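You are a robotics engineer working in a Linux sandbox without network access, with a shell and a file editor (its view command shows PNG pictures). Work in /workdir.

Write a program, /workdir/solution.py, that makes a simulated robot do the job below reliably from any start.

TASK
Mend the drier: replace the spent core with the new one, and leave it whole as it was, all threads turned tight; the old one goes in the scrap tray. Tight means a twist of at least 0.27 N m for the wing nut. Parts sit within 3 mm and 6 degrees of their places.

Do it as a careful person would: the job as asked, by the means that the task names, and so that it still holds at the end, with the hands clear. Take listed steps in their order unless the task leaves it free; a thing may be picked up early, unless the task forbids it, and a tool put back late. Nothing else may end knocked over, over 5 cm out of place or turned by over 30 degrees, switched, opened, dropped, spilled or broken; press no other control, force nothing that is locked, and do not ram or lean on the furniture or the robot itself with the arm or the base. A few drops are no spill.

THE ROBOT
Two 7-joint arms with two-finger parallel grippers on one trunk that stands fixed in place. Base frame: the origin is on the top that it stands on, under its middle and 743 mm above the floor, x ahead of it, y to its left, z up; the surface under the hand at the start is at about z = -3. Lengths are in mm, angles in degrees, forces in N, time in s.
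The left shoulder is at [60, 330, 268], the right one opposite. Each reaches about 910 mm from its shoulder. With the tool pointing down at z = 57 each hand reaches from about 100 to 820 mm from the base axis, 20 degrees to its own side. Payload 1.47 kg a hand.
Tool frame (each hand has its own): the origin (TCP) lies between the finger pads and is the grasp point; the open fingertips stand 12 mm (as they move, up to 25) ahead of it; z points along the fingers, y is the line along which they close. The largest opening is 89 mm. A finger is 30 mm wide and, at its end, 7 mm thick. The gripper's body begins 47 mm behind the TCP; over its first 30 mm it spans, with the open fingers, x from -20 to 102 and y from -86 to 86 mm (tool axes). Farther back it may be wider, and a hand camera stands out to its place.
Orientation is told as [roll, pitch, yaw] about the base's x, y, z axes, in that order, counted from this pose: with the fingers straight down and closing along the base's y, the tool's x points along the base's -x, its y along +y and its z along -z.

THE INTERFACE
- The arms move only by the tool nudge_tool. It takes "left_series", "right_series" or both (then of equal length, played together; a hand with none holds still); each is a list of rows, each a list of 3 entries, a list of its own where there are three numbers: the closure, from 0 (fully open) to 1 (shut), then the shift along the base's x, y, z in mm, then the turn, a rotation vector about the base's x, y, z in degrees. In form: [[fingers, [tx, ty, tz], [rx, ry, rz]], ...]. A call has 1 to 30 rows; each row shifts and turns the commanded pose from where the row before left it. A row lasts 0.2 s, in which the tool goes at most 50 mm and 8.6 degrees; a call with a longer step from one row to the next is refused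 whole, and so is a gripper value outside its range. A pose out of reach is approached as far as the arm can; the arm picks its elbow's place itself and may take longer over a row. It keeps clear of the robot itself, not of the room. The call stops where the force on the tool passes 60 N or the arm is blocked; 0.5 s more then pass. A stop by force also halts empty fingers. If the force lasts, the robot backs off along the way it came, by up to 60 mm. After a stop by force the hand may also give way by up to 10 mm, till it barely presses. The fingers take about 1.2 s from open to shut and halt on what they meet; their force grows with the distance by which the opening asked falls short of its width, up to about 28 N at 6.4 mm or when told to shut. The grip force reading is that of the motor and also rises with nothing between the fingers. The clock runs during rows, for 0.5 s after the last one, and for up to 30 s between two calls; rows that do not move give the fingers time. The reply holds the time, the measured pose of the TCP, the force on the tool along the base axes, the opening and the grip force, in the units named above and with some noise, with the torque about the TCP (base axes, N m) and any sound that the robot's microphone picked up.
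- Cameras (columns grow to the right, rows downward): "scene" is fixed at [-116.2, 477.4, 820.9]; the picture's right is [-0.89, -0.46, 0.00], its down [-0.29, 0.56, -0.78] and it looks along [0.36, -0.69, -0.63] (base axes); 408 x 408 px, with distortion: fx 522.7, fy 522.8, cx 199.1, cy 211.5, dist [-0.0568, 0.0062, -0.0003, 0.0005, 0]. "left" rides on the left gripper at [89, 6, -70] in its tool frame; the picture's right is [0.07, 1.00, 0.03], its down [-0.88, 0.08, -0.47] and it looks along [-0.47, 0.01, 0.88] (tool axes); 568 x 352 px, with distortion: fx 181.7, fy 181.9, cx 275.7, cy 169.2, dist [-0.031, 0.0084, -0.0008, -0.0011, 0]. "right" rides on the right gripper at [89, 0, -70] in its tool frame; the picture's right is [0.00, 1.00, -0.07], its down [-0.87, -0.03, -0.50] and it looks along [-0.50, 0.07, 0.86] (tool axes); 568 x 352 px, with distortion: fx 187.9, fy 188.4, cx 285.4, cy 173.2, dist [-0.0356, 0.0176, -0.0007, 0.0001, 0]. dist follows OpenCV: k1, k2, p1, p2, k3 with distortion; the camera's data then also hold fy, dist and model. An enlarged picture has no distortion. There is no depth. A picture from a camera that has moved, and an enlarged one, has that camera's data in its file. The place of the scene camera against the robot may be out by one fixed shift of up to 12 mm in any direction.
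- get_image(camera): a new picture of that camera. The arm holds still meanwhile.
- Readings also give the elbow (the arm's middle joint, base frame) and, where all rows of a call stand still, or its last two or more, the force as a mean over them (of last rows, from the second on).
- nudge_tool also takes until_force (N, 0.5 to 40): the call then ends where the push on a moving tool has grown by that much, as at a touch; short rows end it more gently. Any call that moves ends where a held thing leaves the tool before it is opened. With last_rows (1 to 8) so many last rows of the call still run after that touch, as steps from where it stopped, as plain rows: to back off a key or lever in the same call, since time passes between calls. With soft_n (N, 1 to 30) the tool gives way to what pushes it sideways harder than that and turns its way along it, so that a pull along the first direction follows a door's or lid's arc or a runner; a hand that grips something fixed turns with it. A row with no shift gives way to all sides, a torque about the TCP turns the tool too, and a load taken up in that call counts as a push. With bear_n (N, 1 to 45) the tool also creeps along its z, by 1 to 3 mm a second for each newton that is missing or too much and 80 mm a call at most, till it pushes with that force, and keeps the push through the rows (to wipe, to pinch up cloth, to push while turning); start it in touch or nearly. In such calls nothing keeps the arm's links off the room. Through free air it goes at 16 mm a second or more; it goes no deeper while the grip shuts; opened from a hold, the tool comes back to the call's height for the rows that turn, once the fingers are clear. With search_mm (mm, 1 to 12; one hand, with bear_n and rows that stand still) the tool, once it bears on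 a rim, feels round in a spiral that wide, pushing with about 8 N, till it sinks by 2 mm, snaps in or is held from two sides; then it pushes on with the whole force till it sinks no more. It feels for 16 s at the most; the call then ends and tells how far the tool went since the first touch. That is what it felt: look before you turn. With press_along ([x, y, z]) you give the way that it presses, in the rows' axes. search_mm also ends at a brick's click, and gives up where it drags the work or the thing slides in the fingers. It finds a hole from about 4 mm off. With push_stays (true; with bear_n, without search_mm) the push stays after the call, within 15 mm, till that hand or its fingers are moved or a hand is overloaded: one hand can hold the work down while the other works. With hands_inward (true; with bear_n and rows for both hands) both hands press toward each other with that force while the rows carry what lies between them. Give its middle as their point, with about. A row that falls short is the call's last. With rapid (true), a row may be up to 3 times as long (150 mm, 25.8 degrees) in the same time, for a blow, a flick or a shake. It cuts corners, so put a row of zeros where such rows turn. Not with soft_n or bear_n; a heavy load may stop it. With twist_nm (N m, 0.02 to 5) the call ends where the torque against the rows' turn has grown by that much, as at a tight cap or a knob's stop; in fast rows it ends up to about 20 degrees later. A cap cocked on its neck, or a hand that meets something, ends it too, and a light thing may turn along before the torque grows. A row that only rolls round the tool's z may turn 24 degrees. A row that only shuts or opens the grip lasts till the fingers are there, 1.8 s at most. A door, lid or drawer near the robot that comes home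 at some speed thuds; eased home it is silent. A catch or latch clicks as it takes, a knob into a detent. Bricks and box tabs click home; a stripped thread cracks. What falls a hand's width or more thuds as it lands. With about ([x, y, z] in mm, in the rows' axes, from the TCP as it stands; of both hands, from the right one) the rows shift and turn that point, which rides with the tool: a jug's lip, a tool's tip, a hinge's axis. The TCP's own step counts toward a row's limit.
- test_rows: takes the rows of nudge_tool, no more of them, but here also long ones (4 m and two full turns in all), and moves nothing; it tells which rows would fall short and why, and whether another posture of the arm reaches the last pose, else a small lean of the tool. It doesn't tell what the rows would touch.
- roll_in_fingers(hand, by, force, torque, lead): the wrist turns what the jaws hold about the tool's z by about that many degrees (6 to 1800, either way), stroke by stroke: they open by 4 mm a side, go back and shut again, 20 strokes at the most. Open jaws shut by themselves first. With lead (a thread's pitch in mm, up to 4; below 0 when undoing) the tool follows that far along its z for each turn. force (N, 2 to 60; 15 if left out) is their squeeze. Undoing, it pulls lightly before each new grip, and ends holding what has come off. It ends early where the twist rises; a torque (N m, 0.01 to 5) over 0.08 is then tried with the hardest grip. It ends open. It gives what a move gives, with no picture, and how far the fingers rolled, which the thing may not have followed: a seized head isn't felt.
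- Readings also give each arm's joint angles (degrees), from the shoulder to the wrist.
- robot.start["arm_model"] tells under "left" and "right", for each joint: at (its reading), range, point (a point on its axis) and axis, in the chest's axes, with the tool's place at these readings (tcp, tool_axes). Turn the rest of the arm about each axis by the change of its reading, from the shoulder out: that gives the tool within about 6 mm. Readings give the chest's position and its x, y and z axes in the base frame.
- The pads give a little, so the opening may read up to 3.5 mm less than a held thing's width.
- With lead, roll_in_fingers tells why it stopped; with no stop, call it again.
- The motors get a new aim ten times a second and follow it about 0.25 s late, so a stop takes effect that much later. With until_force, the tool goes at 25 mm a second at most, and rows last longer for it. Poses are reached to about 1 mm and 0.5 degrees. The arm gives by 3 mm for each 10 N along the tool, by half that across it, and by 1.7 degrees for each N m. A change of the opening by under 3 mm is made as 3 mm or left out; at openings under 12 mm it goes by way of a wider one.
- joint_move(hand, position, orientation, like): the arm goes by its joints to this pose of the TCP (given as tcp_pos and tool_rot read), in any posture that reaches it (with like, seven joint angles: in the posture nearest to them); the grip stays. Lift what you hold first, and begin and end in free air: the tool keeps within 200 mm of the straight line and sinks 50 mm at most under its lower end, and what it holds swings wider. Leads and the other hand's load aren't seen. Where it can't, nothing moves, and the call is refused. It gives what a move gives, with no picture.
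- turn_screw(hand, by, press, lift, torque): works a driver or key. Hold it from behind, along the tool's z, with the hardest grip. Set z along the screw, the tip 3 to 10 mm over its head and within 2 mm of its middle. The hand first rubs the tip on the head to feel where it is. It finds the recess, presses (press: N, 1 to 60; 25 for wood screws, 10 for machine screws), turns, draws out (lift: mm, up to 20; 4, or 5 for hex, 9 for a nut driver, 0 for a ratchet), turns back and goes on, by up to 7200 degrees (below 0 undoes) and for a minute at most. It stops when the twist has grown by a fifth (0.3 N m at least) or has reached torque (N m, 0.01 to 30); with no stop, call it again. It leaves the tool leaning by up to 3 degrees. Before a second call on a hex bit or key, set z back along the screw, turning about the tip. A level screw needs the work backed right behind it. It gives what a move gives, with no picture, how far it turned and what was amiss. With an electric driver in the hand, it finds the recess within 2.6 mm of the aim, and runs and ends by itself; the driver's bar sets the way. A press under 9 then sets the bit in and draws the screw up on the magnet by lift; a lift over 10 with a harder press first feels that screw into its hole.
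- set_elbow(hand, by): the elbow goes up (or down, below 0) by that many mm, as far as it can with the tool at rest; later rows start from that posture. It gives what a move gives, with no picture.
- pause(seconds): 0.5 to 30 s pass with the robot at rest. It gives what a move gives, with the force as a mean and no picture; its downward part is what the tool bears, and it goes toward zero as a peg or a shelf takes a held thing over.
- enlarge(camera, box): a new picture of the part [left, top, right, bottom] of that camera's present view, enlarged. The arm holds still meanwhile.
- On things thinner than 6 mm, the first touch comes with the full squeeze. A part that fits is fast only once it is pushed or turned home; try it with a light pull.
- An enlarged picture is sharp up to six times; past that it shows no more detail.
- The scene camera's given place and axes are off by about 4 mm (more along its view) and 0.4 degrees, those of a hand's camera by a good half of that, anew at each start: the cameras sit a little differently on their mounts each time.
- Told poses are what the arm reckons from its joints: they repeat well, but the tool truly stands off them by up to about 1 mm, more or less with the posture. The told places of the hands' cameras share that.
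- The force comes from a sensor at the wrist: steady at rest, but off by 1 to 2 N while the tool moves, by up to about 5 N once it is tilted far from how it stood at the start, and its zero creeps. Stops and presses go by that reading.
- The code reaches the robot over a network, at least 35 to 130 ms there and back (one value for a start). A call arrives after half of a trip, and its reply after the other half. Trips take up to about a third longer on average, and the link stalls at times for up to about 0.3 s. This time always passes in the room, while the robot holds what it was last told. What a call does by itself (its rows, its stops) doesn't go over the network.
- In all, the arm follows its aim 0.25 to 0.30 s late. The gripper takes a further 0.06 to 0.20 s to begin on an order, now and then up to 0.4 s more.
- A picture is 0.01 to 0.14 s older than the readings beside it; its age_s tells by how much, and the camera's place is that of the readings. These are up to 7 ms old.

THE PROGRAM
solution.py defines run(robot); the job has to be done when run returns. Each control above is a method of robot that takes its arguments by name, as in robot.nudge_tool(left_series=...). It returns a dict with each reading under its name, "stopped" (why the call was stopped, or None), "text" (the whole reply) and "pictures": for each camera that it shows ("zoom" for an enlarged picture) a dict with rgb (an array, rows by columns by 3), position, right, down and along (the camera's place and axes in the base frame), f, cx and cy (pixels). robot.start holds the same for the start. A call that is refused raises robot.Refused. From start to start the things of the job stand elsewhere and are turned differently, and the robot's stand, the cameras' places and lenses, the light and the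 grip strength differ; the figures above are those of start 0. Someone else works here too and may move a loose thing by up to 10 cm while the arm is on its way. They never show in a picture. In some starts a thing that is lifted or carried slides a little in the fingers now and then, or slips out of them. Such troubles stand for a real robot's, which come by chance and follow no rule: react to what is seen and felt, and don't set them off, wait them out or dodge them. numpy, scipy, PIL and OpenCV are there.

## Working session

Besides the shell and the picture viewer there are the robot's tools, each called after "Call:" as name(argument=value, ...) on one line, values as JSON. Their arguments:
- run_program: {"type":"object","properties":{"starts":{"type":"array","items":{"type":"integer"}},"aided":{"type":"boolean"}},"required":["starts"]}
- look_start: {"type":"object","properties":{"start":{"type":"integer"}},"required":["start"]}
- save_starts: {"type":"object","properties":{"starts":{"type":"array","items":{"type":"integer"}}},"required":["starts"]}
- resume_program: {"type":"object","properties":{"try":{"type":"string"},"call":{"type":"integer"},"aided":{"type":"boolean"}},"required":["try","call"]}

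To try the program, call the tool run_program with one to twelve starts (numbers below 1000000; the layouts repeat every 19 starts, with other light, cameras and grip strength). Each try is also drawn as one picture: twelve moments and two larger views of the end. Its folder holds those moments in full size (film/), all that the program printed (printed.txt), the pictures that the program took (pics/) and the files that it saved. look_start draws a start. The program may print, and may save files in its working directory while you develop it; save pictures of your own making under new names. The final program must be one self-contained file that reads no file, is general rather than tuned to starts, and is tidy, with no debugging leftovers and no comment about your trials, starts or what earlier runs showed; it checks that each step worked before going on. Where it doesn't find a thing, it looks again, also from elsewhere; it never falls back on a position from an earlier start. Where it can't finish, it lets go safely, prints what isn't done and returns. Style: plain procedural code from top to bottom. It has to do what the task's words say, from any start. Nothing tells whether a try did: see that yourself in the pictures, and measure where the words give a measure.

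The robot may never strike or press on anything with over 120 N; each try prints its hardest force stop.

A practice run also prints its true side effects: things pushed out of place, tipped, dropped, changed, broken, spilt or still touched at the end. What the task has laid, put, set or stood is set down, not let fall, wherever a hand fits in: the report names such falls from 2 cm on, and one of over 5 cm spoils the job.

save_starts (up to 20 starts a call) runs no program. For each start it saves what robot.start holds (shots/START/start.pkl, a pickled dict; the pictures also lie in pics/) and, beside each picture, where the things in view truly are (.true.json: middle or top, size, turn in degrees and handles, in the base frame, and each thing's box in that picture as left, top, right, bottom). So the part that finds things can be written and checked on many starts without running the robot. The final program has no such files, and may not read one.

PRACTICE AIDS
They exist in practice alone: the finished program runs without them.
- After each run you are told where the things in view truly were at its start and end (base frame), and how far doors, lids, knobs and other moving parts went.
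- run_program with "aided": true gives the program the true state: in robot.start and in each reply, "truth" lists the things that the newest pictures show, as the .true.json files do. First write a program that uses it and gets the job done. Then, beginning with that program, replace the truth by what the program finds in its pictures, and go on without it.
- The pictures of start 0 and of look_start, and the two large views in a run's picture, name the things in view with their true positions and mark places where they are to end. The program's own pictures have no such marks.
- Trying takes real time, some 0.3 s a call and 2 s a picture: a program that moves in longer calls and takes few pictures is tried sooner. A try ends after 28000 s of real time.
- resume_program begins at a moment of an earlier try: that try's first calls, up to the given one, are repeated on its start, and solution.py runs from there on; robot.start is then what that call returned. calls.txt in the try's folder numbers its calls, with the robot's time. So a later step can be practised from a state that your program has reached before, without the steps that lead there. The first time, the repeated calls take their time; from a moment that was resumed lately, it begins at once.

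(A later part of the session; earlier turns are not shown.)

```bash
cd /workdir && cat src/c_motion.py
```

```text
# ---------------------------------------------------------------- moving

def note(reading):
    """Take over the left arm's readings; returns why the call was stopped, if it was."""
    turn = Rotation.from_euler("xyz", reading["left_tool_rot"], degrees=True).as_rotvec(degrees=True)
    work.tool = pose(reading["left_tcp_pos"], turn) @ pose(turn=(0, 180, 0))
    work.opening, work.wrist = reading["left_gripper_width"], reading["left_joint angles"][6]
    work.twist, work.reading = reading["left_ft_torque"][2], reading
    if work.held:
        work.held.pose = work.tool @ work.grip
    return reading.get("stopped")


def row(shift=(0, 0, 0), turn=(0, 0, 0)):
    return [work.closure, [float(x) for x in shift], [float(x) for x in turn]]


def play(rows, **options):
    """Play any number of rows; returns why they were stopped, if they were."""
    for first in range(0, len(rows), 30):
        opening, thing = work.opening, work.held
        stopped = note(work.robot.nudge_tool(left_series=rows[first:first + 30], **options))
        if thing and work.opening < opening - 3:
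            note(work.robot.pause(seconds=2))
            if work.opening < 2:
                thing.clues.append(thing.pose)
                thing.pose = None
                let_go()
            raise Mishap(f"the {thing.name} has slipped")
        if stopped:
            return stopped
    return None


def jaw_row(opening):
    work.closure = float(np.clip(1 - opening / WIDEST, 0, 1))
    return row()


def set_jaws(opening):
    if abs(opening - WIDEST * (1 - work.closure)) > 1 or opening > work.opening + 3:
        play([jaw_row(opening)])


def let_go():
    work.held = None
    play([jaw_row(max(work.opening + 12, 26))])


def pointing_down(at, yaw, lean=(0, 0, 0)):
    return pose(at, lean) @ yawed(yaw) @ pose(turn=(0, 180, 0))


def lean_of(tool):
    return unit(np.cross(-UP, tool[:3, 2])) * (180 - tilt_of(tool))


def yaw_of(tool):
    return bearing(-(pose(turn=-lean_of(tool)) @ tool)[:3, 0])


def wrist_at(tool):
    """The last joint's angle at a pose, reckoned from its present one."""
    swing = bearing(tool[:2, 3] - SHOULDER) - bearing(work.tool[:2, 3] - SHOULDER)
    angle = work.wrist + wrapped(yaw_of(tool) - yaw_of(work.tool) - swing)
    return angle if abs(angle) < 190 else wrapped(angle)


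def between(start, end, stride, angle):
    """Poses on the straight way to the end, turning the way round that the wrist allows."""
    shift, lean = end[:3, 3] - start[:3, 3], lean_of(end) - lean_of(start)
    turn = wrist_at(end) - wrist_at(start) + bearing(end[:2, 3] - SHOULDER) - bearing(start[:2, 3] - SHOULDER)
    if abs(wrapped(turn)) < 3:
        turn = wrapped(turn)
    count = int(max(norm(shift) / stride, (abs(turn) + norm(lean)) / angle)) + 1
    return [pointing_down(start[:3, 3] + share * shift, yaw_of(start) + share * turn, lean_of(start) + share * lean)
            for share in np.arange(1, count + 1) / count]


def steps_through(corners, stride, angle):
    steps = [work.tool]
    for corner in corners:
        if not np.allclose(corner, steps[-1], atol=1e-6):
            steps += between(steps[-1], corner, stride, angle)
    return steps


def rows_through(corners, stride=40, angle=8):
    steps = steps_through(corners, stride, angle)
    return [row((step - last)[:3, 3], turn_of(step @ inv(last))) for last, step in zip(steps, steps[1:])] or [row()]


def past_edge(points):
    """How far the points lie beyond the table's far edge, where other furniture begins."""
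    return points[..., :2] @ work.edge[:2] - work.edge[2]


def in_reach(corners):
    """Whether the arm can follow the corners with the hand over its own table."""
    hand = np.vstack(hand_solids(WIDEST))
    if max(past_edge(apply(step, hand)).max() for step in steps_through(corners, 40, 15)[1:] + corners) > -12:
        return False
    try:
        return "every row is in reach" in work.robot.test_rows(left_series=rows_through(corners, 150, 40))["text"]
    except work.robot.Refused:
        return False


def spin_rows(angle, rise=0.0, pace=23):
    """Rows that roll the tool round its own axis, anticlockwise as seen from above."""
    count = int(abs(angle) / pace) + 1
    return [row(UP * rise / count, UP * angle / count)] * count


def feel_to(target, force, stride=5):
    """Go slowly to the target; returns why the hand stopped on the way, if it did."""
    return play(rows_through([target], stride, 2), until_force=force)


def settle_on(target):
    """Take out what is left between the tool and a target close by."""
    for _ in range(3):
        if norm(target[:2, 3] - work.tool[:2, 3]) < 0.5 and norm(turn_of(target @ inv(work.tool))) < 0.4:
            return
        play(rows_through([target], 10, 4))


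# ---------------------------------------------------------------- keeping clear

def cells_of(points):
    return tuple(np.clip((points[:, :2] + [300, 900]) / 2, 0, [649, 899]).round().astype(int).T)


def room_round(*left_out):
    """The known things as a tree of points, and as maps of their heights with a narrow and a wide margin."""
    cloud = np.vstack([apply(sized(thing), thing.shape.cloud) for thing in others(*left_out)])
    heights = np.full((650, 900), work.table, np.float32)
    np.maximum.at(heights, cells_of(cloud), np.maximum(cloud[:, 2], work.table + 1))
    narrow, wide = (cv2.dilate(heights, cv2.getStructuringElement(cv2.MORPH_ELLIPSE, (size, size))) for size in (5, 15))
    return SimpleNamespace(tree=KDTree(cloud, balanced_tree=False), narrow=narrow, wide=wide)


def depth(heights, points):
    """How far the points reach under the map of heights."""
    return (heights[cells_of(points)] - points[:, 2]).max()


def hand_cloud(opening):
    opening = 2 * round(min(opening, WIDEST) / 2)
    if opening not in work.hand_clouds:
        work.hand_clouds[opening] = np.vstack([surface(solid, 7) for solid in hand_solids(opening)])
    return work.hand_clouds[opening]


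def outward(tool):
    return unit(np.r_[tool[:2, 3] - SHOULDER, 0])


def arm_cloud(tool, opening):
    """Points on the hand, and on the end of the forearm, which joins the wrist from the elbow's side."""
    axis, to_elbow = tool[:3, 2], unit(0.6 * UP - outward(tool))
    joint = tool[:3, 3] - WRIST_BACK * axis + WRIST_ASIDE * unit(to_elbow - (to_elbow @ axis) * axis)
    balls = [joint + length * to_elbow + 58 * work.ball for length in (0, 50, 100)]
    return np.vstack([apply(tool, hand_cloud(opening))] + balls)


def hand_level(tool, opening):
    """The highest table over which the hand has room; only its fingertips may touch."""
    cloud = hand_cloud(opening)
    return (apply(tool, cloud)[:, 2] + np.where(cloud[:, 2] > -25, 2.5, -8)).min()


def ceiling(tool):
    """About how high the arm can lift the tool where it is."""
    wrist = apply(tool, -WRIST_BACK * UP)
    spare = 620 ** 2 - (norm(wrist[:2] - SHOULDER) - WRIST_ASIDE) ** 2
    return tool[2, 3] + 268 + np.sign(spare) * np.sqrt(abs(spare)) - wrist[2]


def way_in(room, tool, opening):
    """Poses back along the tool's axis, up to the first one from which the way up is free."""
    poses = [tool]
    while len(poses) < 16 and depth(room.narrow, apply(poses[-1], hand_cloud(opening))) > 3:
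        poses.append(poses[-1] @ pose(-8 * UP))
    return poses


def crowding(room, tool, opening):
    """What it costs to bring the hand to a pose; endless where there is no room."""
    if tool[:3, 2] @ outward(tool) > 0.6 or hand_level(tool, opening) < work.table or tool[2, 3] > ceiling(tool):
        return np.inf
    cost = 0.0
    for step in way_in(room, tool, opening):
        points = arm_cloud(raised(step, 3), opening)
        gaps = room.tree.query(points, distance_upper_bound=30)[0]
        if gaps.min() < 4 or past_edge(points).max() > -18:
            return np.inf
        cost += 4 * sum(np.sqrt((gaps < margin).sum()) for margin in (8, 16, 30))
    return cost


def wrist_cost(tool):
    wrist = wrist_at(tool)
    return np.inf if abs(wrist) > 171 else abs(wrist - work.wrist) / 12 + max(0, abs(wrist) - 140) / 2


def arch(room, start, end):
    """The corners of a taut way over the room: low with a part in the hand, and high without."""
    steps = [start] + between(start, end, 10, 6)
    load = apply(sized(work.held, work.grip), work.held.shape.cloud) if work.held else np.zeros((1, 3))
    needs = [step[2, 3] + 18 + depth(room.wide, np.vstack([arm_cloud(step, work.opening), apply(step, load)]))
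             for step in steps]
    levels = np.maximum(maximum_filter1d(needs, 3), [step[2, 3] for step in steps])
    if not work.held:
        wish = max(*needs, end[2, 3], work.table + 190 * (norm((end - start)[:2, 3]) > 120))
        levels = np.maximum(levels, np.linspace(min(wish, ceiling(start)), min(wish, ceiling(end)), len(steps)))
    bends = [0]
    while bends[-1] < len(steps) - 1:
        ahead = np.arange(len(steps) - 1, bends[-1], -1)
        bends.append(ahead[((levels[ahead] - levels[bends[-1]] - 2) / (ahead - bends[-1])).argmax()])
    return [raised(steps[bend], levels[bend] - steps[bend][2, 3]) for bend in bends]


def route(target):
    """The corners of the way to a target: out, across and in. A part may go round a rod rather than over it."""
    room = room_round(work.held)
    start, end = (way_in(room, tool, work.opening)[-1] for tool in (work.tool, target))
    ways = [arch(room, start, end)]
    for side in (-1, 1) if work.held else ():
        steps = between(start, end, 10, 6)
        gate = steps[len(steps) // 2]
        gate[:3, 3] = *apply(seat(), np.array([0, 100 * side, 0]))[:2], min(start[2, 3], end[2, 3])
        ways.append(arch(room, start, gate) + arch(room, gate, end))
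    paths = [np.array(way)[:, :3, 3] for way in ways]
    costs = [path[:, 2].max() + 0.3 * norm(np.diff(path[:, :2], axis=0), axis=1).sum() for path in paths]
    return [start, *ways[np.argmin(costs)], end, target]


def follow(corners):
    stopped = play(rows_through(corners, 22 if work.held else 42))
    if stopped:
        raise Mishap("the hand was " + stopped)


def travel(target):
    """Go to the target over whatever is in the way, with a look before a long way down."""
    corners = route(target)
    if corners[-3][2, 3] - 40 > target[2, 3] and target[2, 3] < work.table + 180:
        follow(corners[:-2])
        watch_for_moved_things()
        corners = corners[-2:]
    follow(corners)
    if norm(target[:3, 3] - work.tool[:3, 3]) > 12:
        raise Mishap("the hand has fallen short of its target")


def best_in_reach(options, corners_of):
    """Of (cost, ...) options, the cheapest one whose corners the arm can follow."""
    for option in sorted(options, key=lambda option: option[0])[:150]:
        if option[0] < np.inf and in_reach(corners_of(option)):
            return option
    return None


def straighten_arm():
    """In free air, take out the sideways lean that the elbow gathers over many moves."""
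    joints = work.reading["left_joint angles"]
    if abs(joints[2]) > 20 and abs(work.wrist) < 142:
        upright = [-float(bearing(outward(work.tool))), joints[1], 0, joints[3], 0, joints[5], joints[6]]
        with suppress(work.robot.Refused):
            note(work.robot.joint_move(hand="left", position=work.reading["left_tcp_pos"],
                                       orientation=work.reading["left_tool_rot"], like=upright))


def withdraw():
    """Take the hand high up over the table and set it upright."""
    tools = [pointing_down(at, yaw) for at in STATIONS for yaw in range(0, 360, 30)]
    best = best_in_reach([(norm(tool[:3, 3] - work.tool[:3, 3]) + wrist_cost(tool), tool) for tool in tools],
                         lambda option: route(option[1]))
    travel(best[1] if best else raised(work.tool, 150))


def ease_arm():
    """Leave a leaning or stretched posture, from which few ways lead on."""
    if norm(lean_of(work.tool)) > 10 or ceiling(work.tool) < work.table + 300:
        withdraw()


def park_right_arm():
    """Take the right arm up and out to its side."""
    rise = max(0.0, 470 - work.robot.start["right_tcp_pos"][2])
    note(work.robot.nudge_tool(right_series=[[0, [0, 0, rise / 8], [0, 0, 0]]] * 8))
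    for place in [440, -715, 440], [400, -660, 470], [420, -560, 470]:
        with suppress(work.robot.Refused):
            if not note(work.robot.joint_move(hand="right", position=place, orientation=[0, 0, -45],
                                              like=[120, -10, -165, 85, -3, 85, -90])):
                return
    raise Trouble("the right arm cannot make room")


# ---------------------------------------------------------------- looking

def wide_view():
    return make_view(work.robot.get_image(camera="left")["pictures"]["left"], work.opening)


def close_view(point, radius):
    """An enlarged picture of a ball round the point."""
    spot = apply(inv(work.tool @ work.told_mount), point)
    size = work.lens.size
    half = size * np.clip(radius * work.lens.focal[0] * norm(spot) / spot[2] ** 2 / size[1], 1 / 11, 1 / 2)
    centre = np.clip(project(work.lens, spot), half, size - half)
    corners = [int(x) for x in np.r_[centre - half, centre + half]]
    return make_view(work.robot.enlarge(camera="left", box=corners)["pictures"]["zoom"], work.opening, work.gain)


def view_of(thing, slack=15):
    return close_view(middle(thing), max(0.85 * thing.shape.radius * thing.size[0], 28) + slack)


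def look_round(at, take=lambda: [wide_view()]):
    """Views from one place in four directions."""
    side = 1 if work.wrist > 0 else -1
    first = pointing_down(at, 135 * side - wrist_at(pointing_down(at, 0)))
    if not in_reach(route(first) + [first @ yawed(270 * side)]):
        return []
    travel(first)
    set_jaws(WIDEST)
    views = take()
    for _ in range(3):
        play(spin_rows(-90 * side))
        views += take()
    straighten_arm()
    return views


def share_in_sight(tool, thing):
    """How much of a thing the other things leave in sight from that pose of the tool."""
    probes = apply(sized(thing), thing.shape.cloud[::len(thing.shape.cloud) // 30])
    return in_sight(SimpleNamespace(tool=tool, lens=work.lens), probes, others(thing)).mean()


def views_from_above(thing, slack=15, least=0.0):
    """Two close views of a thing from sides that lie well apart, with the hand at least that high."""
    room, centre, views, options = room_round(), middle(thing), [], []
    least = max(least, highest(thing) + 65, work.table + 115)
    lean = np.interp(norm(centre[:2] - SHOULDER), (110, 240, 600, 750), (-30, 0, 0, 30))
    for yaw, height, back in product(range(0, 360, 30), (0, 65, 155), (-70, 0, 80)):
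        tool = pointing_down(centre, yaw, lean * np.cross(outward(pose(centre)), UP))
        tool = tool @ pose((back, 0, centre[2] - least - height))
        sight = share_in_sight(tool, thing)
        if sight > 0.3:
            options.append((crowding(room, tool, WIDEST) + height / 4 + abs(back) / 2 - 150 * sight, tool, yaw))
    for _ in range(2):
        best = best_in_reach([(cost + wrist_cost(tool), tool, yaw) for cost, tool, yaw in options],
                             lambda option: route(option[1]))
        if best:
            travel(best[1])
            set_jaws(WIDEST)
            views.append(view_of(thing, slack))
            ease_arm()
            straighten_arm()
            options = [option for option in options if abs(wrapped(option[2] - best[2])) > 75]
    return views


def watch_for_moved_things():
    """See that nobody has moved one of the tall things on the table round the hand."""
    near = [thing for thing in (work.tray, work.fresh, work.shell)
            if not thing.in_doubt and thing.pose[2, 3] < work.table + 8 and norm((thing.pose - work.tool)[:2, 3]) < 300]
    views = [wide_view()] if near else []
    for thing in near:
        before, starts = thing.pose, spun(thing, thing.pose)
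        (there, _), (anywhere, at) = search(thing, views, starts, 8)[0], search(thing, views, starts, 110)[0]
        if (anywhere > 1.6 * there and identify(thing, views, [at], 4)
                and norm((thing.pose - before)[:2, 3]) > 12 and share_in_sight(work.tool, thing) > 0.5):
            raise Mishap(f"the {thing.name} has been moved")
        thing.pose = before
```

```bash
cd /workdir && cat src/a_shapes.py; cat dev/debug.py; cat dev/drop.py; cat dev/off.py; cat lg.sh
```

```text
"""Replace the spent core of a filter drier.

The left hand does the work and its camera does the looking. Every thing is a set of convex
solids. The edges of these solids are fitted to the pictures, and the same solids keep the hand
clear of the things. Lengths are in mm and angles in degrees; a pose is a 4 x 4 matrix.
"""
from contextlib import suppress
from itertools import product
from types import SimpleNamespace

import cv2
import numpy as np
from numpy.linalg import inv, norm
from scipy.ndimage import maximum_filter1d
from scipy.spatial import ConvexHull, KDTree
from scipy.spatial.transform import Rotation

UP = np.array([0.0, 0.0, 1.0])
SHOULDER = np.array([60.0, 330.0])
WRIST_BACK, WRIST_ASIDE = 247.0, 76.0  # where the forearm ends, as seen from the TCP
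WIDEST = 89.0
PAST_WINGS = 52.0  # the opening at which the fingers pass round a nut's wings
HIGH = 360.0  # the hand is clear of the parts here, however they lie
TIGHT = 0.42  # N m
SURE = 0.08  # the least score of a fit that is believed
STATIONS = [(280, -40, 400), (200, -130, 400), (420, 60, 400), (380, -200, 420), (280, 160, 400)]

# The drier at its nominal size; heights count from the seat that core and shell stand on.
SEAT_HEIGHT = 43.0
ROD_SPREAD = 62.3
ROD_TOP = 130.0
FLANGE_TOP = 119.3
CORE_LENGTH = 86.4
PEG_LENGTH = 9.0
PITCH = 1.5

# Colours as (hue, tolerance of the hue, least saturation, most saturation).
GREEN = (145, 35, 0.3, 1)
RED = (355, 30, 0.55, 1)
BRASS = (43, 18, 0.55, 1)
CREAM = (43, 25, 0.16, 0.5)
BROWN = (28, 28, 0.22, 0.5)
STEEL = (0, 180, 0.001, 0.27)
GREY = (0, 180, 0.001, 0.15)

work = SimpleNamespace()


class Mishap(Exception):
    """A step has gone wrong; the job goes on once the things have been looked at again."""


class Trouble(Exception):
    """The job cannot go on."""


# ---------------------------------------------------------------- geometry

def pose(at=(0, 0, 0), turn=(0, 0, 0)):
    matrix = np.eye(4)
    matrix[:3, :3] = cv2.Rodrigues(np.radians(turn))[0]
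    matrix[:3, 3] = at
    return matrix


def yawed(angle):
    return pose(turn=UP * angle)


def raised(matrix, by):
    return pose(UP * by) @ matrix


def apply(matrix, points):
    return points @ matrix[:3, :3].T + matrix[:3, 3]


def unit(vectors):
    return vectors / (norm(vectors, axis=-1, keepdims=True) + 1e-12)


def turn_of(matrix):
    return Rotation.from_matrix(matrix[:3, :3]).as_rotvec(degrees=True)


def tilt_of(matrix):
    return np.degrees(np.arccos(np.clip(matrix[2, 2], -1, 1)))


def bearing(vector):
    return np.degrees(np.arctan2(vector[1], vector[0]))


def wrapped(angle, period=360):
    return (angle + period / 2) % period - period / 2


def box(xs, ys, zs):
    return np.array(list(product(xs, ys, zs)), float)


def ring(radius, z, x=0.0, y=0.0, sides=24):
    angles = np.linspace(0, 2 * np.pi, sides + 1)
    return np.c_[x + radius * np.sin(angles), y + radius * np.cos(angles), np.full(sides + 1, z)]


def lathe(profile, x=0.0, y=0.0, sides=24):
    return np.vstack([ring(radius, z, x, y, sides)[:-1] for radius, z in profile])


def cylinder(radius, zs, x=0.0, y=0.0, sides=24):
    return lathe([(radius, z) for z in zs], x, y, sides)


def slab(half_x, half_y, corner, zs):
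    centres = product((corner - half_x, half_x - corner), (corner - half_y, half_y - corner))
    return np.vstack([cylinder(corner, zs, x, y, 20) for x, y in centres])


def planes_of(solid):
    return np.unique(ConvexHull(solid).equations.round(5), axis=0)


def distance(hulls, points):
    """How far each point lies at least from the nearest solid; below zero inside."""
    return np.min([(points @ hull[:, :3].T + hull[:, 3]).max(1) for hull in hulls], axis=0)


def hidden(hulls, points, eye):
    """Which points the solids hide from the eye."""
    rays = eye - points
    covered = np.zeros(len(points), bool)
    for hull in hulls:
        rate = rays @ hull[:, :3].T + 1e-9
        crossing = -(points @ hull[:, :3].T + hull[:, 3] + 0.05) / rate
        covered |= np.where(rate < 0, crossing, 0.004).max(1) < np.where(rate > 0, crossing, 1).min(1)
    return covered


def surface(solid, spacing):
    """Points all over a solid's faces."""
    points = []
    for corners in solid[ConvexHull(solid).simplices]:
        steps = int(norm(corners - np.roll(corners, 1, 0), axis=1).max() / spacing) + 1
        a, b = np.triu_indices(steps + 1)
        points.append(np.c_[a, b - a, steps - b] @ corners / steps)
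    points = np.vstack([solid] + points)
    return points[np.unique((points / spacing).round(), axis=0, return_index=True)[1]]


def edge_samples(start, end, left, right, sharp, spacing):
    """Rows of point, tangent, the normals of both faces, sharpness and weight along an edge."""
    length = norm(end - start) / spacing
    count = max(1, round(length))
    return [np.r_[start + share * (end - start), unit(end - start), left, right, sharp, length / count]
            for share in (np.arange(count) + 0.5) / count]


def make_shape(solids, spacing, lines=(), fillers=()):
    """Edge samples and surface points of convex solids.

    Lines are drawn on the faces, each as (points, normals); fillers take up room but show no edge.
    """
    edges = []
    for solid in solids:
        hull = ConvexHull(solid)
        normals = hull.equations[:, :3]
        for face, corner in product(range(len(normals)), range(3)):
            other = hull.neighbors[face, corner]
            flatness = normals[face] @ normals[other]
            if other > face and flatness < 0.9999:
                start, end = solid[np.delete(hull.simplices[face], corner)]
                edges += edge_samples(start, end, normals[face], normals[other], flatness < 0.92, spacing)
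    solids = list(solids) + list(fillers)
    hulls, corners, samples = [planes_of(solid) for solid in solids], np.vstack(solids), np.array(edges)
    samples = samples[sum(distance([hull], samples[:, :3]) < 0.1 for hull in hulls) < 2]
    for points, normals in lines:
        for start, end, normal in zip(points, points[1:], np.broadcast_to(normals, points.shape)):
            samples = np.vstack([samples] + edge_samples(start, end, normal, normal, True, spacing))
    centre = (corners.min(0) + corners.max(0)) / 2
    return SimpleNamespace(
        points=samples[:, :3], tangents=samples[:, 3:6], left=samples[:, 6:9], right=samples[:, 9:12],
        sharp=samples[:, 12] > 0, weights=samples[:, 13], hulls=hulls, corners=corners, centre=centre,
        radius=norm(corners - centre, axis=1).max(), outlines={},
        cloud=np.vstack([surface(solid, 2.5 * spacing) for solid in solids]))


# ---------------------------------------------------------------- the things and the hand

def nut_shape():
    """The wings lie along x."""
    wing = [(6.6, 2.1), (13.2, 3.9), (21, 12.3), (21, 22.9), (16.1, 26.2), (6.6, 15.4)]
    wings = [np.vstack([box([side * x], [-2.7, 2.7], [z]) for x, z in wing]) for side in (-1, 1)]
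    hub = lathe([(9.1, 0), (8.9, 11.5), (7.7, 13.3)])
    return make_shape([hub] + wings, 0.8, [(ring(4.35, 13.3), UP), (ring(4.35, 0), -UP)])


def shell_shape():
    """The ears lie along x; two flats of the hexagon face them."""
    flange = (113.4, FLANGE_TOP)
    hexagon = lathe([(13.6, FLANGE_TOP), (13.6, 145)], sides=6)
    solids = [cylinder(35.5, (0, flange[0]), sides=40), cylinder(36.4, flange, sides=40), hexagon,
              cylinder(6.4, (145, 151.5))]
    lines = [(ring(32.5, 0), -UP)]
    for side in (-1, 1):
        solids.append(cylinder(13.7, flange, side * ROD_SPREAD))
        solids.append(np.vstack([box([side * 24], [-24.3, 24.3], flange), box([side * 62], [-11.2, 11.2], flange)]))
        lines.append((ring(4.7, FLANGE_TOP, side * ROD_SPREAD), UP))
        arc = np.radians(np.r_[-43.5:43.5:13j, 43.5:-43.5:13j, -43.5])
        normals = np.c_[np.sin(arc), side * np.cos(arc), 0 * arc]
        label = 35.8 * normals + np.outer([48.1] * 13 + [81.4] * 13 + [48.1], UP)
        lines.append((label, normals))
    return make_shape(solids, 2, lines)


def core_shape():
    body = cylinder(26.6, (0.2, CORE_LENGTH - 0.6), sides=32)
    return make_shape([body], 1.5, [(ring(11.7, CORE_LENGTH), UP), (ring(11.7, 0), -UP)])


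def plate_shape():
    """A disc with the peg below and the spring above."""
    solids = [cylinder(10.5, (0, PEG_LENGTH)), cylinder(25.7, (PEG_LENGTH, 12.8), sides=32), cylinder(14, (12.8, 32))]
    return make_shape(solids, 1, [(ring(11.3, 32), UP)])


def base_shape():
    """The rods and the pipes lie along x."""
    solids = [slab(92.4, 65.3, 13.7, (-SEAT_HEIGHT, -39.6)), slab(77.7, 43.6, 27, (-9, -0.5)),
              cylinder(41.4, (-0.5, 8.3), sides=40), lathe([(10.5, 8.3), (8.6, 17)])]
    for side in (-1, 1):
        solids.append(lathe([(4.05, -0.5), (4.05, 128.6), (3, ROD_TOP)], side * ROD_SPREAD, sides=20))
        along_x = pose((0, 0, -22.7), (0, side * 90, 0))
        solids += [apply(along_x, cylinder(12.7, (96.8, 111.4))), apply(along_x, cylinder(11, (30, 96.8)))]
    return make_shape(solids, 2, [(ring(37.9, 8.3, sides=40), UP)], [cylinder(36, (-39.6, -9))])


def tray_shape():
    walls = [box([side * 75, side * 71], [-71, 71], [0, 35]) for side in (-1, 1)]
    walls += [box([-75, 75], [side * 75, side * 71], [0, 35]) for side in (-1, 1)]
    floor = box([-70.5, 70.5], [-70.5, 70.5], [4.2])[[0, 1, 3, 2, 0]]
    return make_shape(walls, 2.5, [(floor, UP)], [box([-70, 70], [-70, 70], [0, 4])])


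def leaflet_shape():
    """A folded card that stands like a tent, its ridge along x; the hand keeps well off the ridge."""
    foot = box([-209, 209], [-96, 96], [0])
    shape = make_shape([np.vstack([foot, box([-209, 209], [53], [264])])], 4)
    shape.cloud = surface(np.vstack([foot, box([-220, 220], [40, 60], [280])]), 8)
    return shape


def finger_advance(opening):
    """How far the linkage has carried the fingers forward at this opening."""
    return np.sqrt(55 ** 2 - (opening / 2 - 9.03) ** 2) - 42.04


def finger_poses(opening):
    return [yawed(angle) @ pose((0, opening / 2, finger_advance(opening))) for angle in (0, 180)]


def finger_shape():
    """Pad, plate and rib; y counts outward from the pad's face."""
    layers = (14.6, 10.6, 2.5, (0, 1.95)), (15.9, 11.3, 3, (1.95, 6.9)), (7.8, 4.9, 7.3, (6.9, 13.9))
    solids = [slab(half, 20, corner, ys)[:, [0, 2, 1]] + UP * (tip - 20) for half, tip, corner, ys in layers]
    link = np.vstack([box([-10, 10], [12], [-60, -25]), box([-10, 10], [45], [-75, -45])])
    return make_shape(solids, 1.5, fillers=[box([-17, 17], [-1, 18], [-60, -24]), link])


def hand_solids(opening):
    """The room that hand and wrist take up, in the tool's frame."""
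    face, tip, knee = opening / 2, finger_advance(opening), 53 + 0.39 * opening
    solids = []
    for side in np.array([1, 1, 1]), np.array([1, -1, 1]):
        solids += [side * box([-16, 16], [face, face + 7], [tip - 30, tip + 11.3]),
                   side * box([-8, 8], [face, face + 14], [tip - 30, tip + 5]),
                   side * box([-17, 17], [face, face + 18], [tip - 45, tip - 24]),
                   side * np.vstack([box([-10, 10], [face + 14], [-80, tip - 22]), box([-10, 10], [knee], [-80, -35])])]
    camera = box([-10, 22], [-18, 18], [-32, 8]) + work.mount[:3, 3]
    return solids + [np.vstack([box([-23, 23], [-52, 52], [-47]), box([-38, 38], [-52, 52], [-155, -85])]),
                     np.vstack([camera, box([25], [-12, 12], [-100, -65])]),
                     box([-56, 0], [-25, 25], [-122, -83]),
                     cylinder(48, (-300, -155), sides=8)]


def trunk_shape():
    """The arms' pedestals, the parked right shoulder and the foot of the camera mast, in the base frame."""
    solids = [cylinder(51, (0, 105), -5), box([-110, 28], [-31, 31], [105, 138]),
              box([-62, -15], [-22, 22], [138, 330]), cylinder(52, (225, 330), 10, -305)]
    solids += [cylinder(66, (0, top), 60, y) for y, top in ((-330, 330), (330, 230))]
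    return make_shape(solids, 3.2)


def make_thing(name, shape, colour=GREY, fallen=(), period=180):
    """Fallen are the ways it can lie, as (tilt, roll); period is the yaw after which it looks the same."""
    thing = SimpleNamespace(name=name, shape=shape, colour=colour, rests=[(0, 0), *fallen], period=period,
                            size=np.ones(3), pose=None, clues=[], in_doubt=True, set_down=False,
                            shade=np.nan, unseen_at=np.full(3, np.inf))
    work.things.append(thing)
    return thing


def sized(thing, at=None):
    """The matrix that takes a thing's shape into the room."""
    return (thing.pose if at is None else at) @ np.diag([*thing.size, 1])


def middle(thing, at=None):
    return apply(sized(thing, at), thing.shape.centre)


def lowest(thing, at=None):
    return apply(sized(thing, at), thing.shape.corners)[:, 2].min()


def highest(thing):
    return apply(sized(thing), thing.shape.corners)[:, 2].max()


def others(*things):
    """All further things whose places are known."""
    return [other for other in work.things if other.pose is not None and all(other is not thing for thing in things)]


# ======== debug wrapper (development only)
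import pickle as _pk, time as _tm, traceback as _tb
_D = SimpleNamespace(n=0, depth=0, truth={}, clock=0, stop=None, touched=set(), tw=[], elbow=450)
np.set_printoptions(precision=1, suppress=True, linewidth=200)
_TN = {"shell": "drier shell"}
def _desc(t):
    if getattr(t, 'pose', None) is None: return t.name + ' ?'
    s = '%s %s foot %.1f yaw %.1f tilt %.1f' % (t.name, middle(t), t.pose[2, 3], bearing(t.pose[:3, 0]), tilt_of(t.pose))
    L = _D.truth.get(_TN.get(t.name, t.name))
    if L:
        x = min(L, key=lambda x: norm(np.array(x['centre']) - middle(t)))
        s += ' | true %s foot %s yaw %s tilt %s' % ([int(a) for a in x['centre']], x.get('foot_top_z', [None])[0], x['yaw'], x['tilt'])
    return s
_LOG = []
def _say(*a):
    with open('log.txt', 'a') as f: print('%6.1f %s' % (_D.clock, ' ' * _D.depth), *a, file=f)
class _Proxy:
    def __init__(s, r): s.r = r; s.start = r.start; s.Refused = r.Refused; s.calls = 0
    def __getattr__(s, name):
        def f(**k):
            r = getattr(s.r, name)(**k); s.calls += 1
            if 'clock' in r: _D.clock = r['clock']
            if r.get('pictures') and r.get('truth'):
                T = {}
                for t in r['truth']:
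                    if 'centre' in t: T.setdefault(t['name'], []).append(t)
                for n, L in T.items():
                    for t in L:
                        O = _D.truth.get(n, [])
                        h = getattr(work, 'held', None)
                        if O and len(O) >= len(L) + (n == 'wing nut' and len(L) == 1) and min(norm(np.array(o['centre']) - t['centre']) for o in O) > 8 and n not in _D.touched: _say('MOVED', n, [o['centre'] for o in O], t['centre'], t['yaw'], t['tilt'])
                    if not (h and _TN.get(h.name, h.name) == n): _D.touched.discard(n)
                _D.truth.update(T)
            if getattr(work, 'held', None): _D.touched.add(_TN.get(work.held.name, work.held.name))
            if 'left_elbow' in r and r['left_elbow'][2] < _D.elbow - 30: _D.elbow = r['left_elbow'][2]; _say('elbow', r['left_elbow'], r['left_joint angles'])
            if name == 'joint_move' and k['hand'] == 'left': _say('straight', work.reading['left_joint angles'], r['left_joint angles'], r['stopped'] or '')
            if name == 'nudge_tool' and abs(r['left_ft_torque'][2]) > .1 and not r['stopped']: _D.tw.append('%.0f:%.2f' % (r['left_tool_rot'][2], r['left_ft_torque'][2]))
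            if name == 'nudge_tool' and (r['stopped'] or 'search_mm' in k or norm(r['left_contact_force']) > 14):
                ex = [l for l in r['text'].split('\n') if not l.startswith(('left', 'right', 'chest', 'clock'))]
                _say('.', {a: b for a, b in k.items() if 'series' not in a}, r['left_tcp_pos'], r['left_tool_rot'][2], 'F', r['left_contact_force'], 'Tz', r['left_ft_torque'][2], 'w', r['left_gripper_width'], (r['stopped'] or '').split('): ')[-1][:40], ex if 'search_mm' in k else '')
            if name == 'test_rows' and 'every row' not in r['text']: _D.short = getattr(_D, 'short', 0) + 1; (_D.short % 10 == 1) and _say('x', r['text'][:130])
            return r
        return f
_make_view = make_view
def make_view(picture, opening, gain=1):
    v = _make_view(picture, opening, gain); v.n = _D.n
    d = dict(picture); d['rgb'] = cv2.imencode('.png', picture['rgb'])[1]
    d.update(opening=opening, gain=gain, truth=dict(_D.truth), clock=_D.clock, calls=work.robot.calls, work={k: getattr(work, k, None) for k in ('mount', 'told_mount', 'table', 'grey', 'grip', 'tool', 'wrist', 'closure', 'lens', 'edge', 'gain')},
             things=[(t.pose, t.size) for t in work.things], held=[t is work.held for t in work.things])
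    _pk.dump(d, open('v%03d.pkl' % _D.n, 'wb')); _D.n += 1
    return v
def _wrap(name):
    g = globals()[name]
    def f(*a, **k):
        n0 = _D.n; _D.depth += 1; t0 = _tm.process_time(); held = getattr(work, 'held', None)
        try: r = g(*a, **k)
        finally: _D.depth -= 1
        t = a[0] if a and hasattr(a[0], 'shape') and hasattr(a[0], 'name') else held
        vs = [v.n for v in a[1]] if len(a) > 1 and isinstance(a[1], list) and a[1] and hasattr(a[1][0], 'n') else list(range(n0, _D.n))
        _say(name, '->', np.round(r, 2) if isinstance(r, float) else (r if not isinstance(r, (list, np.ndarray, SimpleNamespace)) else ''), _desc(t) if t else '', 'v%d-%d' % (vs[0], vs[-1]) if vs else '',
             ('grip %s %s' % (work.grip[:3, 3], work.grip[:2, 2] * 57.3)) if name == 'look_in_hand' else '', 'q %.2f l %.2f' % (_D.q, _D.l) if name in ('identify', 'still_there', 'look_in_hand') else '', 'c%d cpu %.1f' % (work.robot.calls, _tm.process_time() - t0))
        if name == 'turn_tight': _say('  twists', *_D.tw[-14:]); _D.tw = []
        if name in ('pick', 'lower_onto'): _say('  tool', work.tool[:3, 3], 'yaw %.0f lean' % yaw_of(work.tool), lean_of(work.tool)[:2], 'wrist %.0f w %.1f' % (work.wrist, work.opening))
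        if name == 'measure_drier':
            m = inv(work.told_mount) @ work.mount; _say('  mount', m[:3, 3], turn_of(m), 'size %.3f table %.1f' % (work.base.size[0], work.table), _desc(work.shell))
        if name == 'survey': _say('  edge', bearing(work.edge), work.edge[2], 'gain', 100 * work.gain, 'grey', work.grey)
        if name == _D.stop: raise Trouble('debug stop')
        return r
    globals()[name] = f
_D.q = _D.l = 0
_fit, _likeness = fit, likeness
def fit(*a, **k):
    r = _fit(*a, **k); l = _likeness(a[0], a[1], a[0].pose)[0]
    if getattr(_D, 'key', None) != (a[1][0].n if a[1] else 0, id(a[0])) or r * l > _D.q * _D.l: _D.q, _D.l = r, l
    _D.key = (a[1][0].n if a[1] else 0, id(a[0])); return r
_fws = fit_with_size
def fit_with_size(*a, **k):
    r = _fws(*a, **k); l = _likeness(a[0], a[1], a[0].pose)[0]
    if getattr(_D, 'key', None) != (a[1][0].n if a[1] else 0, id(a[0])) or r * l > _D.q * _D.l: _D.q, _D.l = r, l
    _D.key = (a[1][0].n if a[1] else 0, id(a[0])); return r
for _n in 'find_on_table measure_drier survey identify still_there hunt pick look_in_hand lower_onto straddle take_nut_off put_nut_on turn_tight tighten_nut'.split():
    if _n in globals(): _wrap(_n)
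_print = print
def print(*a, **k):
    _print(*a, **k)
    if 'file' not in k: _say('PRINT', *a)
_run = run
def run(robot):
    try: _run(_Proxy(robot))
    except Exception: _tb.print_exc(); print(_tb.format_exc())
    _say('END real %.0f cpu %.0f pictures %d' % (_tm.time() - _T0, _tm.process_time(), _D.n))
_T0 = _tm.time()


# ======== deliberate drops (development only)
_PLANS = {(391.0, -23.3, 365.2, 365.6, -429.9, 421.3): [('spring plate', 1, 'rise', 25), ('new core', 1, 'rise', 60)], (373.0, 118.9, 374.5, 352.5, -170.8, 432.0): [('spent core', 1, 'rise', 60), ('shell', 2, 'rise', 90)], (362.5, 148.4, 411.7, 362.2, -147.1, 394.1): [('wing nut', 1, 'across', 0.3), ('spring plate', 2, 'rise', 80)], (317.1, 42.2, 391.1, 379.6, -264.0, 360.3): [('shell', 1, 'across', 0.1), ('wing nut', 3, 'rise', 90)], (455.7, 77.5, 383.8, 342.5, -191.2, 352.3): [('spent core', 1, 'across', 0.3), ('spring plate', 2, 'across', 0.6)], (385.3, 69.9, 439.4, 335.3, -319.4, 372.0): [('new core', 1, 'rise', 40), ('wing nut', 4, 'rise', 110)], (353.7, 169.0, 424.4, 373.5, -116.9, 364.5): [('spring plate', 1, 'across', 0.25), ('shell', 2, 'rise', 60)], (379.4, 94.1, 343.9, 326.2, -216.1, 375.5): [('wing nut', 2, 'across', 0.25), ('new core', 1, 'across', 0.4)], (318.1, 40.4, 415.7, 292.4, -260.9, 442.8): [('spent core', 1, 'rise', 30), ('spring plate', 2, 'rise', 100)], (371.4, 121.6, 367.6, 364.8, -142.5, 411.8): [('shell', 1, 'across', 0.3)], (388.8, 45.2, 314.4, 285.8, -267.4, 414.0): [('spring plate', 1, 'across', 0.5)], (373.4, 118.4, 406.3, 333.4, -205.7, 452.6): [('spring plate', 1, 'across', 0.2), ('spent core', 1, 'across', 0.6)]}
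_D.picks = {}; _D.plan = None; _D.armed = None
_pick0 = pick
def pick(thing, goal=None):
    r = _pick0(thing, goal)
    if _D.plan is None:
        key = np.r_[work.robot.start['left_tcp_pos'], work.robot.start['right_tcp_pos']]
        _D.plan = sum([p for k, p in _PLANS.items() if norm(key - k) < 3], [])
    return r
_take_hold0 = take_hold
def take_hold(thing):
    _take_hold0(thing); _D.at = work.tool[:3, 3].copy()
_lower0 = lower_onto
def lower_onto(thing, *a):
    if _D.plan is None:
        key = np.r_[work.robot.start['left_tcp_pos'], work.robot.start['right_tcp_pos']]
        _D.plan = sum([p for k, p in _PLANS.items() if norm(key - k) < 3], [])
    n = _D.picks[thing.name] = _D.picks.get(thing.name, 0) + 1
    _D.armed = ([p for p in _D.plan if p[:2] == (thing.name, n)] + [None])[0]
    try: return _lower0(thing, *a)
    finally: _D.armed = None
_getattr0 = _Proxy.__getattr__
def _getattr(s, name):
    f = _getattr0(s, name)
    if name != 'nudge_tool' or not _D.armed or not work.held: return f
    def g(**k):
        rows = k['left_series']; P = work.tool[:3, 3] + np.cumsum([r[1] for r in rows], axis=0) - _D.at
        goal = (work.held.clues[-1] @ inv(work.grip))[:3, 3] - _D.at
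        hit = np.flatnonzero(P[:, 2] >= _D.armed[3] if _D.armed[2] == 'rise' else norm(P[:, :2], axis=1) >= _D.armed[3] * norm(goal[:2]))
        if _D.armed[2] == 'rise' and not len(hit): hit = np.flatnonzero(norm(P[:, :2], axis=1) > 3)[:1] - 1
        if not len(hit): return f(**k)
        f(left_series=rows[:max(hit[0], 0) + 1]); _say('DROP', _D.armed, P[hit[0]] + _D.at); _D.armed = None
        f(left_series=[[0, [0, 0, 0], [0, 0, 0]]]); f(left_series=[[0, [0, 0, 20], [0, 0, 0]]] * 2)
        return f(left_series=[[1, [0, 0, 0], [0, 0, 0]]])
    return g
_Proxy.__getattr__ = _getattr
"""offline harness: exec the src files, load saved pictures"""
import pickle,glob,sys,time
sys.path.insert(0,'/workdir')
from mont import mont
for _f in sorted(glob.glob('/workdir/src/*.py')): exec(compile(open(_f).read(),_f,'exec'))
np.set_printoptions(precision=1,suppress=True,linewidth=200)
def toolof(st):
    T=pose(st['left_tcp_pos']);T[:3,:3]=Rotation.from_euler('xyz',st['left_tool_rot'],degrees=True).as_matrix()@np.diag([-1.,1,-1]);return T
def loadviews(files,reset=True):
    P=[pickle.load(open(f,'rb')) for f in files]
    if reset:
        work.things=[];work.finger=finger_shape();work.told_mount=inv(toolof(P[0]['state']))@camera_pose(P[0]);work.mount=work.told_mount.copy();work.table=-5.
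    V=[make_view(p,p['state']['left_gripper_width']) for p in P]
    for v,p in zip(V,P): v.truth=p.get('truth');v.rgb=p['rgb']
    return V
def truth(V):
    T={}
    for v in V:
        for t in v.truth or []:
            if 'centre' in t: T.setdefault(t['name'],{})[t['centre'][1]]=t
    return {k:[x[j] for j in sorted(x)] for k,x in T.items()}
def overlay(v,things=None,z=1):
    im=(255*(np.clip(v.image,0,255)/255)**0.75).astype(np.uint8)
    if z!=1: im=cv2.resize(im,None,fx=z,fy=z)
    for t in (others() if things is None else things):
        m=match_edges(v,t,3)
        if not m: continue
        u=project(v.lens,apply(to_camera(v)@sized(t),m.points));ok=(abs(misses([m]))<1.3)&(m.trust>.25)
        for a,o in zip(u,ok):
            x,y=np.round((a+.5)*z-.5).astype(int);im[y:y+1,x:x+1]=(0,255,255) if o else (255,0,255)
    return im
def desc(t,at=None):
    at=t.pose if at is None else at
    return '%s %s foot %.1f yaw %.1f tilt %.1f size %s'%(t.name,middle(t,at),at[2,3],bearing(at[:3,0]),tilt_of(at),(t.size*100))
import os
def rundir(start): return sorted(glob.glob('/workdir/runs/*_start%s'%start))[-1] if str(start).isdigit() else '/workdir/runs/'+start
def restore(start,n):
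    """set up work as it was when view n was taken"""
    p=pickle.load(open(rundir(start)+'/v%03d.pkl'%n,'rb'))
    if not hasattr(work,'nuts'):
        set_up(SimpleNamespace(start=pickle.load(open('/workdir/shots/0/start.pkl','rb'))))
    for k,v in p['work'].items(): setattr(work,k,v)
    for t,(a,s) in zip(work.things,p['things']): t.pose,t.size=a,s
    work.held=([t for t,h in zip(work.things,p['held']) if h]+[None])[0]; work.opening=p['opening']
    for nut,side in zip(work.nuts,(-1,1)): nut.side,nut.snug,nut.tight=side,False,False
    return p
def views(start,ns):
    V=[]
    for n in ns:
        p=pickle.load(open(rundir(start)+'/v%03d.pkl'%n,'rb'));p['rgb']=cv2.imdecode(p['rgb'],1)
        v=make_view(p,p['opening'],p.get('gain',1));v.rgb=p['rgb'];v.truth=p['truth'];v.n=n;V.append(v)
    return V
def sheet(name,ims,cols=2):
    ims=[np.dstack([i]*3) if i.ndim==2 else i for i in ims];ims=[i if i.dtype==np.uint8 else (np.clip(i,0,1)*255).astype(np.uint8) for i in ims]
    ims=[cv2.resize(i,ims[0].shape[1::-1]) for i in ims];ims+=[0*ims[0]]*(-len(ims)%cols)
    cv2.imwrite(name,np.vstack([np.hstack(ims[i:i+cols]) for i in range(0,len(ims),cols)])[...,::-1])
#!/bin/bash
# lg.sh start [from [to]] : compact log of the last run of that start
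d=$(ls -d /workdir/runs/*_start$1 | tail -1)
awk -v a=${2:-0} -v b=${3:-99999} '$1>=a && $1<=b' $d/log.txt | grep -v "twist_nm': 0.12.*[0-9]  $" | grep -v " straight " | sed -e 's/  */ /g' -e 's/stopped in row [0-9]* (left hand): the//' -e 's/ cpu [0-9.]*//' -e 's/\[ /[/g' | cut -c1-${W:-200}
```

```bash
cd /workdir && W=210 ./lg.sh 5 90 420 | head -90
```

```text
 92.7 identify -> 0.25 scrap tray [303.9 216.7 8. ] foot -9.3 yaw 18.7 tilt 0.0 | true [304, 218, 9] foot -9.0 yaw -71.0 tilt 0 v20-21 q 0.71 l 0.35 c54
 102.3 identify -> 0.26 new core [119.7 -24.1 33.1] foot -9.3 yaw -2.6 tilt 0.4 | true [121, -25, 34] foot -9.0 yaw 81.0 tilt 0 v22-23 q 0.71 l 0.37 c62
 109.3 identify -> 0.31 wing nut [280.6 -97.5 165.4] foot 152.5 yaw 41.6 tilt 0.3 | true [282, -98, 166] foot 153.0 yaw 42.0 tilt 0 v24-25 q 0.86 l 0.36 c68
 118.1 identify -> 0.33 wing nut [273. 25.3 166.5] foot 153.6 yaw 77.7 tilt 0.2 | true [274, 25, 166] foot 154.0 yaw -102.0 tilt 0 v26-27 q 0.88 l 0.38 c75
 128.3 straddle -> (180, np.float64(161.59717823473397)) wing nut [280.6 -97.3 165.4] foot 152.5 yaw 41.6 tilt 0.0 | true [282, -98, 166] foot 153.0 yaw 42.0 tilt 0 c82
 226.5 . {} [317.1, -48.6, 215.0] -114.4 F [-0.1, 0.3, -0.4] Tz 0.0 w 0.0 the held thing left the tool; the comman 
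 230.3 PRINT Mishap: the wing nut has slipped.
 240.0 identify -> 0.15 shell [276.9 -36.4 108.2] foot 33.6 yaw 93.7 tilt 0.3 | true [278, -36, 106] foot 34.0 yaw -86.0 tilt 0 v28-29 q 0.78 l 0.20 c144
 240.0 identify -> 0.15 shell [276.9 -36.4 108.2] foot 33.6 yaw 93.7 tilt 0.3 | true [278, -36, 106] foot 34.0 yaw -86.0 tilt 0 v28-29 q 0.78 l 0.20 c144
 252.3 identify -> 0.25 scrap tray [303.7 216.7 8. ] foot -9.0 yaw 18.8 tilt 0.0 | true [304, 218, 9] foot -9.0 yaw -71.0 tilt 0 v30-31 q 0.71 l 0.35 c152
 263.4 identify -> 0.28 new core [119.5 -24.1 32.4] foot -9.9 yaw -2.8 tilt 0.8 | true [121, -25, 34] foot -9.0 yaw 81.0 tilt 0 v32-33 q 0.73 l 0.38 c160
 269.6 identify -> 0.3 wing nut [273.5 25.2 167.3] foot 154.4 yaw 77.8 tilt 0.5 | true [274, 25, 166] foot 154.0 yaw -102.0 tilt 0 v34-35 q 0.81 l 0.37 c166
 313.4 identify -> 0.31 wing nut [280.7 -97.2 171.7] foot 158.9 yaw -117.9 tilt 0.1 | true [282, -98, 172] foot 159.0 yaw -118.0 tilt 0 v40-41 q 0.85 l 0.37 c181
 321.6 identify -> 0.34 wing nut [280.7 -97.6 171.7] foot 158.9 yaw -118.1 tilt 0.1 | true [282, -98, 172] foot 159.0 yaw -118.0 tilt 0 v42-43 q 0.89 l 0.38 c187
 321.6 hunt -> True wing nut [280.7 -97.6 171.7] foot 158.9 yaw -118.1 tilt 0.1 | true [282, -98, 172] foot 159.0 yaw -118.0 tilt 0 v36-43 c187
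 328.5 straddle -> (180, np.float64(1.9091003861541367)) wing nut [280.7 -97.3 171.7] foot 158.9 yaw -118.1 tilt 0.0 | true [282, -98, 172] foot 159.0 yaw -118.0 tilt 0 c192
 332.3 . {} [307.0, -85.5, 199.0] 178.7 F [1.2, 0.2, -0.7] Tz 0.0 w 0.0 the held thing left the tool; the comman 
 333.7 PRINT Mishap: a wing nut does not come off.
 341.1 identify -> 0.17 shell [276.9 -36.1 108.5] foot 33.9 yaw 93.7 tilt 0.1 | true [278, -36, 106] foot 34.0 yaw -86.0 tilt 0 v44-45 q 0.78 l 0.21 c202
 349.1 identify -> 0.27 scrap tray [303.6 216.6 8.4] foot -8.6 yaw 18.7 tilt 0.0 | true [304, 218, 9] foot -9.0 yaw -71.0 tilt 0 v46-47 q 0.77 l 0.35 c209
 357.8 identify -> 0.23 new core [119. -23.9 31.9] foot -10.4 yaw -3.3 tilt 0.8 | true [121, -25, 34] foot -9.0 yaw 81.0 tilt 0 v48-49 q 0.67 l 0.34 c216
 364.3 identify -> 0.3 wing nut [280.8 -97.3 172. ] foot 159.1 yaw -117.0 tilt 0.1 | true [282, -98, 172] foot 159.0 yaw -117.0 tilt 0 v50-51 q 0.81 l 0.37 c222
 370.1 identify -> 0.28 wing nut [272.9 25.6 166. ] foot 153.1 yaw 77.5 tilt 0.4 | true [274, 25, 166] foot 154.0 yaw -102.0 tilt 0 v52-53 q 0.78 l 0.35 c228
 380.1 straddle -> (180, np.float64(168.0075512067791)) wing nut [280.7 -97.2 172. ] foot 159.1 yaw -117.0 tilt 0.0 | true [282, -98, 172] foot 159.0 yaw -117.0 tilt 0 c233
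 389.8 PRINT Mishap: the fingers have missed a wing nut.
 397.9 identify -> 0.19 shell [276.9 -36.3 108.2] foot 33.6 yaw 93.7 tilt 0.2 | true [278, -36, 106] foot 34.0 yaw -86.0 tilt 0 v54-55 q 0.80 l 0.24 c247
 407.1 identify -> 0.26 scrap tray [303.9 216.5 8.5] foot -8.5 yaw 18.8 tilt 0.0 | true [304, 218, 9] foot -9.0 yaw -71.0 tilt 0 v56-57 q 0.74 l 0.35 c255
 416.3 identify -> 0.27 new core [120.1 -24.1 32.9] foot -9.4 yaw -3.3 tilt 0.5 | true [121, -25, 34] foot -9.0 yaw 81.0 tilt 0 v58-59 q 0.71 l 0.38 c263
```

```bash
cd /workdir && W=210 ./lg.sh 14 | grep -n "DROP\|PRINT" | head -30; W=210 ./lg.sh 4 | grep -n "DROP\|PRINT\|hunt" | head -40
```

```text
26: 347.4 DROP ('wing nut', 2, 'across', 0.25) [229.5 -20.5 216.7]
27: 356.7 PRINT Mishap: the wing nut has slipped.
37: 480.5 PRINT Mishap: something is in the way of the wing nut.
45: 564.4 PRINT Mishap: something is in the way of the wing nut.
53: 649.6 PRINT Mishap: something is in the way of the wing nut.
61: 730.2 PRINT Mishap: something is in the way of the wing nut.
69: 812.0 PRINT Mishap: something is in the way of the wing nut.
77: 892.2 PRINT Mishap: something is in the way of the wing nut.
85: 969.1 PRINT Mishap: something is in the way of the wing nut.
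93:1046.1 PRINT Mishap: something is in the way of the wing nut.
101:1132.0 PRINT Mishap: something is in the way of the wing nut.
109:1209.5 PRINT Mishap: something is in the way of the wing nut.
117:1281.3 PRINT Mishap: something is in the way of the wing nut.
125:1356.9 PRINT Mishap: something is in the way of the wing nut.
133:1442.0 PRINT Mishap: something is in the way of the wing nut.
141:1524.2 PRINT Mishap: something is in the way of the wing nut.
142:1524.2 PRINT Stopped: the job does not get on. Not done: set a wing nut aside; set the shell aside; set the spring plate aside; put the spent core in the scrap tray; put the new core in its place; put the sprin
42: 415.3 DROP ('spring plate', 1, 'across', 0.2) [284. -44.1 172.3]
43: 424.1 PRINT Mishap: the spring plate has slipped.
58: 563.0 hunt -> True spring plate [451.4 45.9 78.2] foot 62.7 yaw 57.7 tilt 2.1 | true [47, -108, 11] foot -23.0 yaw 84.0 tilt 118 v59-70 c372
61: 569.9 PRINT Mishap: the spring plate is not where it was.
84: 704.0 hunt -> True new core [481.4 186.7 16.8] foot 16.6 yaw 163.2 tilt 89.6 | true [481, 187, 17] foot -18.0 yaw 163.0 tilt 90 v97-104 c476
93: 776.3 hunt -> False spring plate [299.7 20.7 12. ] foot -1.4 yaw -100.0 tilt 30.0 | true [47, -108, 11] foot -23.0 yaw 84.0 tilt 118 v105-116 c518
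110: 925.7 hunt -> False spring plate [46. -110. 10.5] foot 18.0 yaw 150.0 tilt 119.0 | true [47, -108, 11] foot -23.0 yaw 84.0 tilt 118 v117-130 c645
121:1025.3 hunt -> False spring plate [298. -4. 10.5] foot 18.0 yaw -100.0 tilt 119.0 | true [47, -108, 11] foot -23.0 yaw 84.0 tilt 118 v131-144 c688
132:1139.1 hunt -> False spring plate [544. -114. 10.5] foot 18.0 yaw 170.0 tilt 119.0 | true [47, -108, 11] foot -23.0 yaw 84.0 tilt 118 v145-156 c755
134:1139.1 hunt -> False spring plate ? c756
145:1280.6 hunt -> False spring plate [458.5 208.2 47.2] foot 54.7 yaw -110.0 tilt 119.0 | true [47, -108, 11] foot -23.0 yaw 84.0 tilt 118 v157-170 c800
146:1280.6 PRINT Stopped: cannot find the spring plate. Not done: set the spring plate aside; put the spent core in the scrap tray; put the new core in its place; put the spring plate in its place; put the shell in
```

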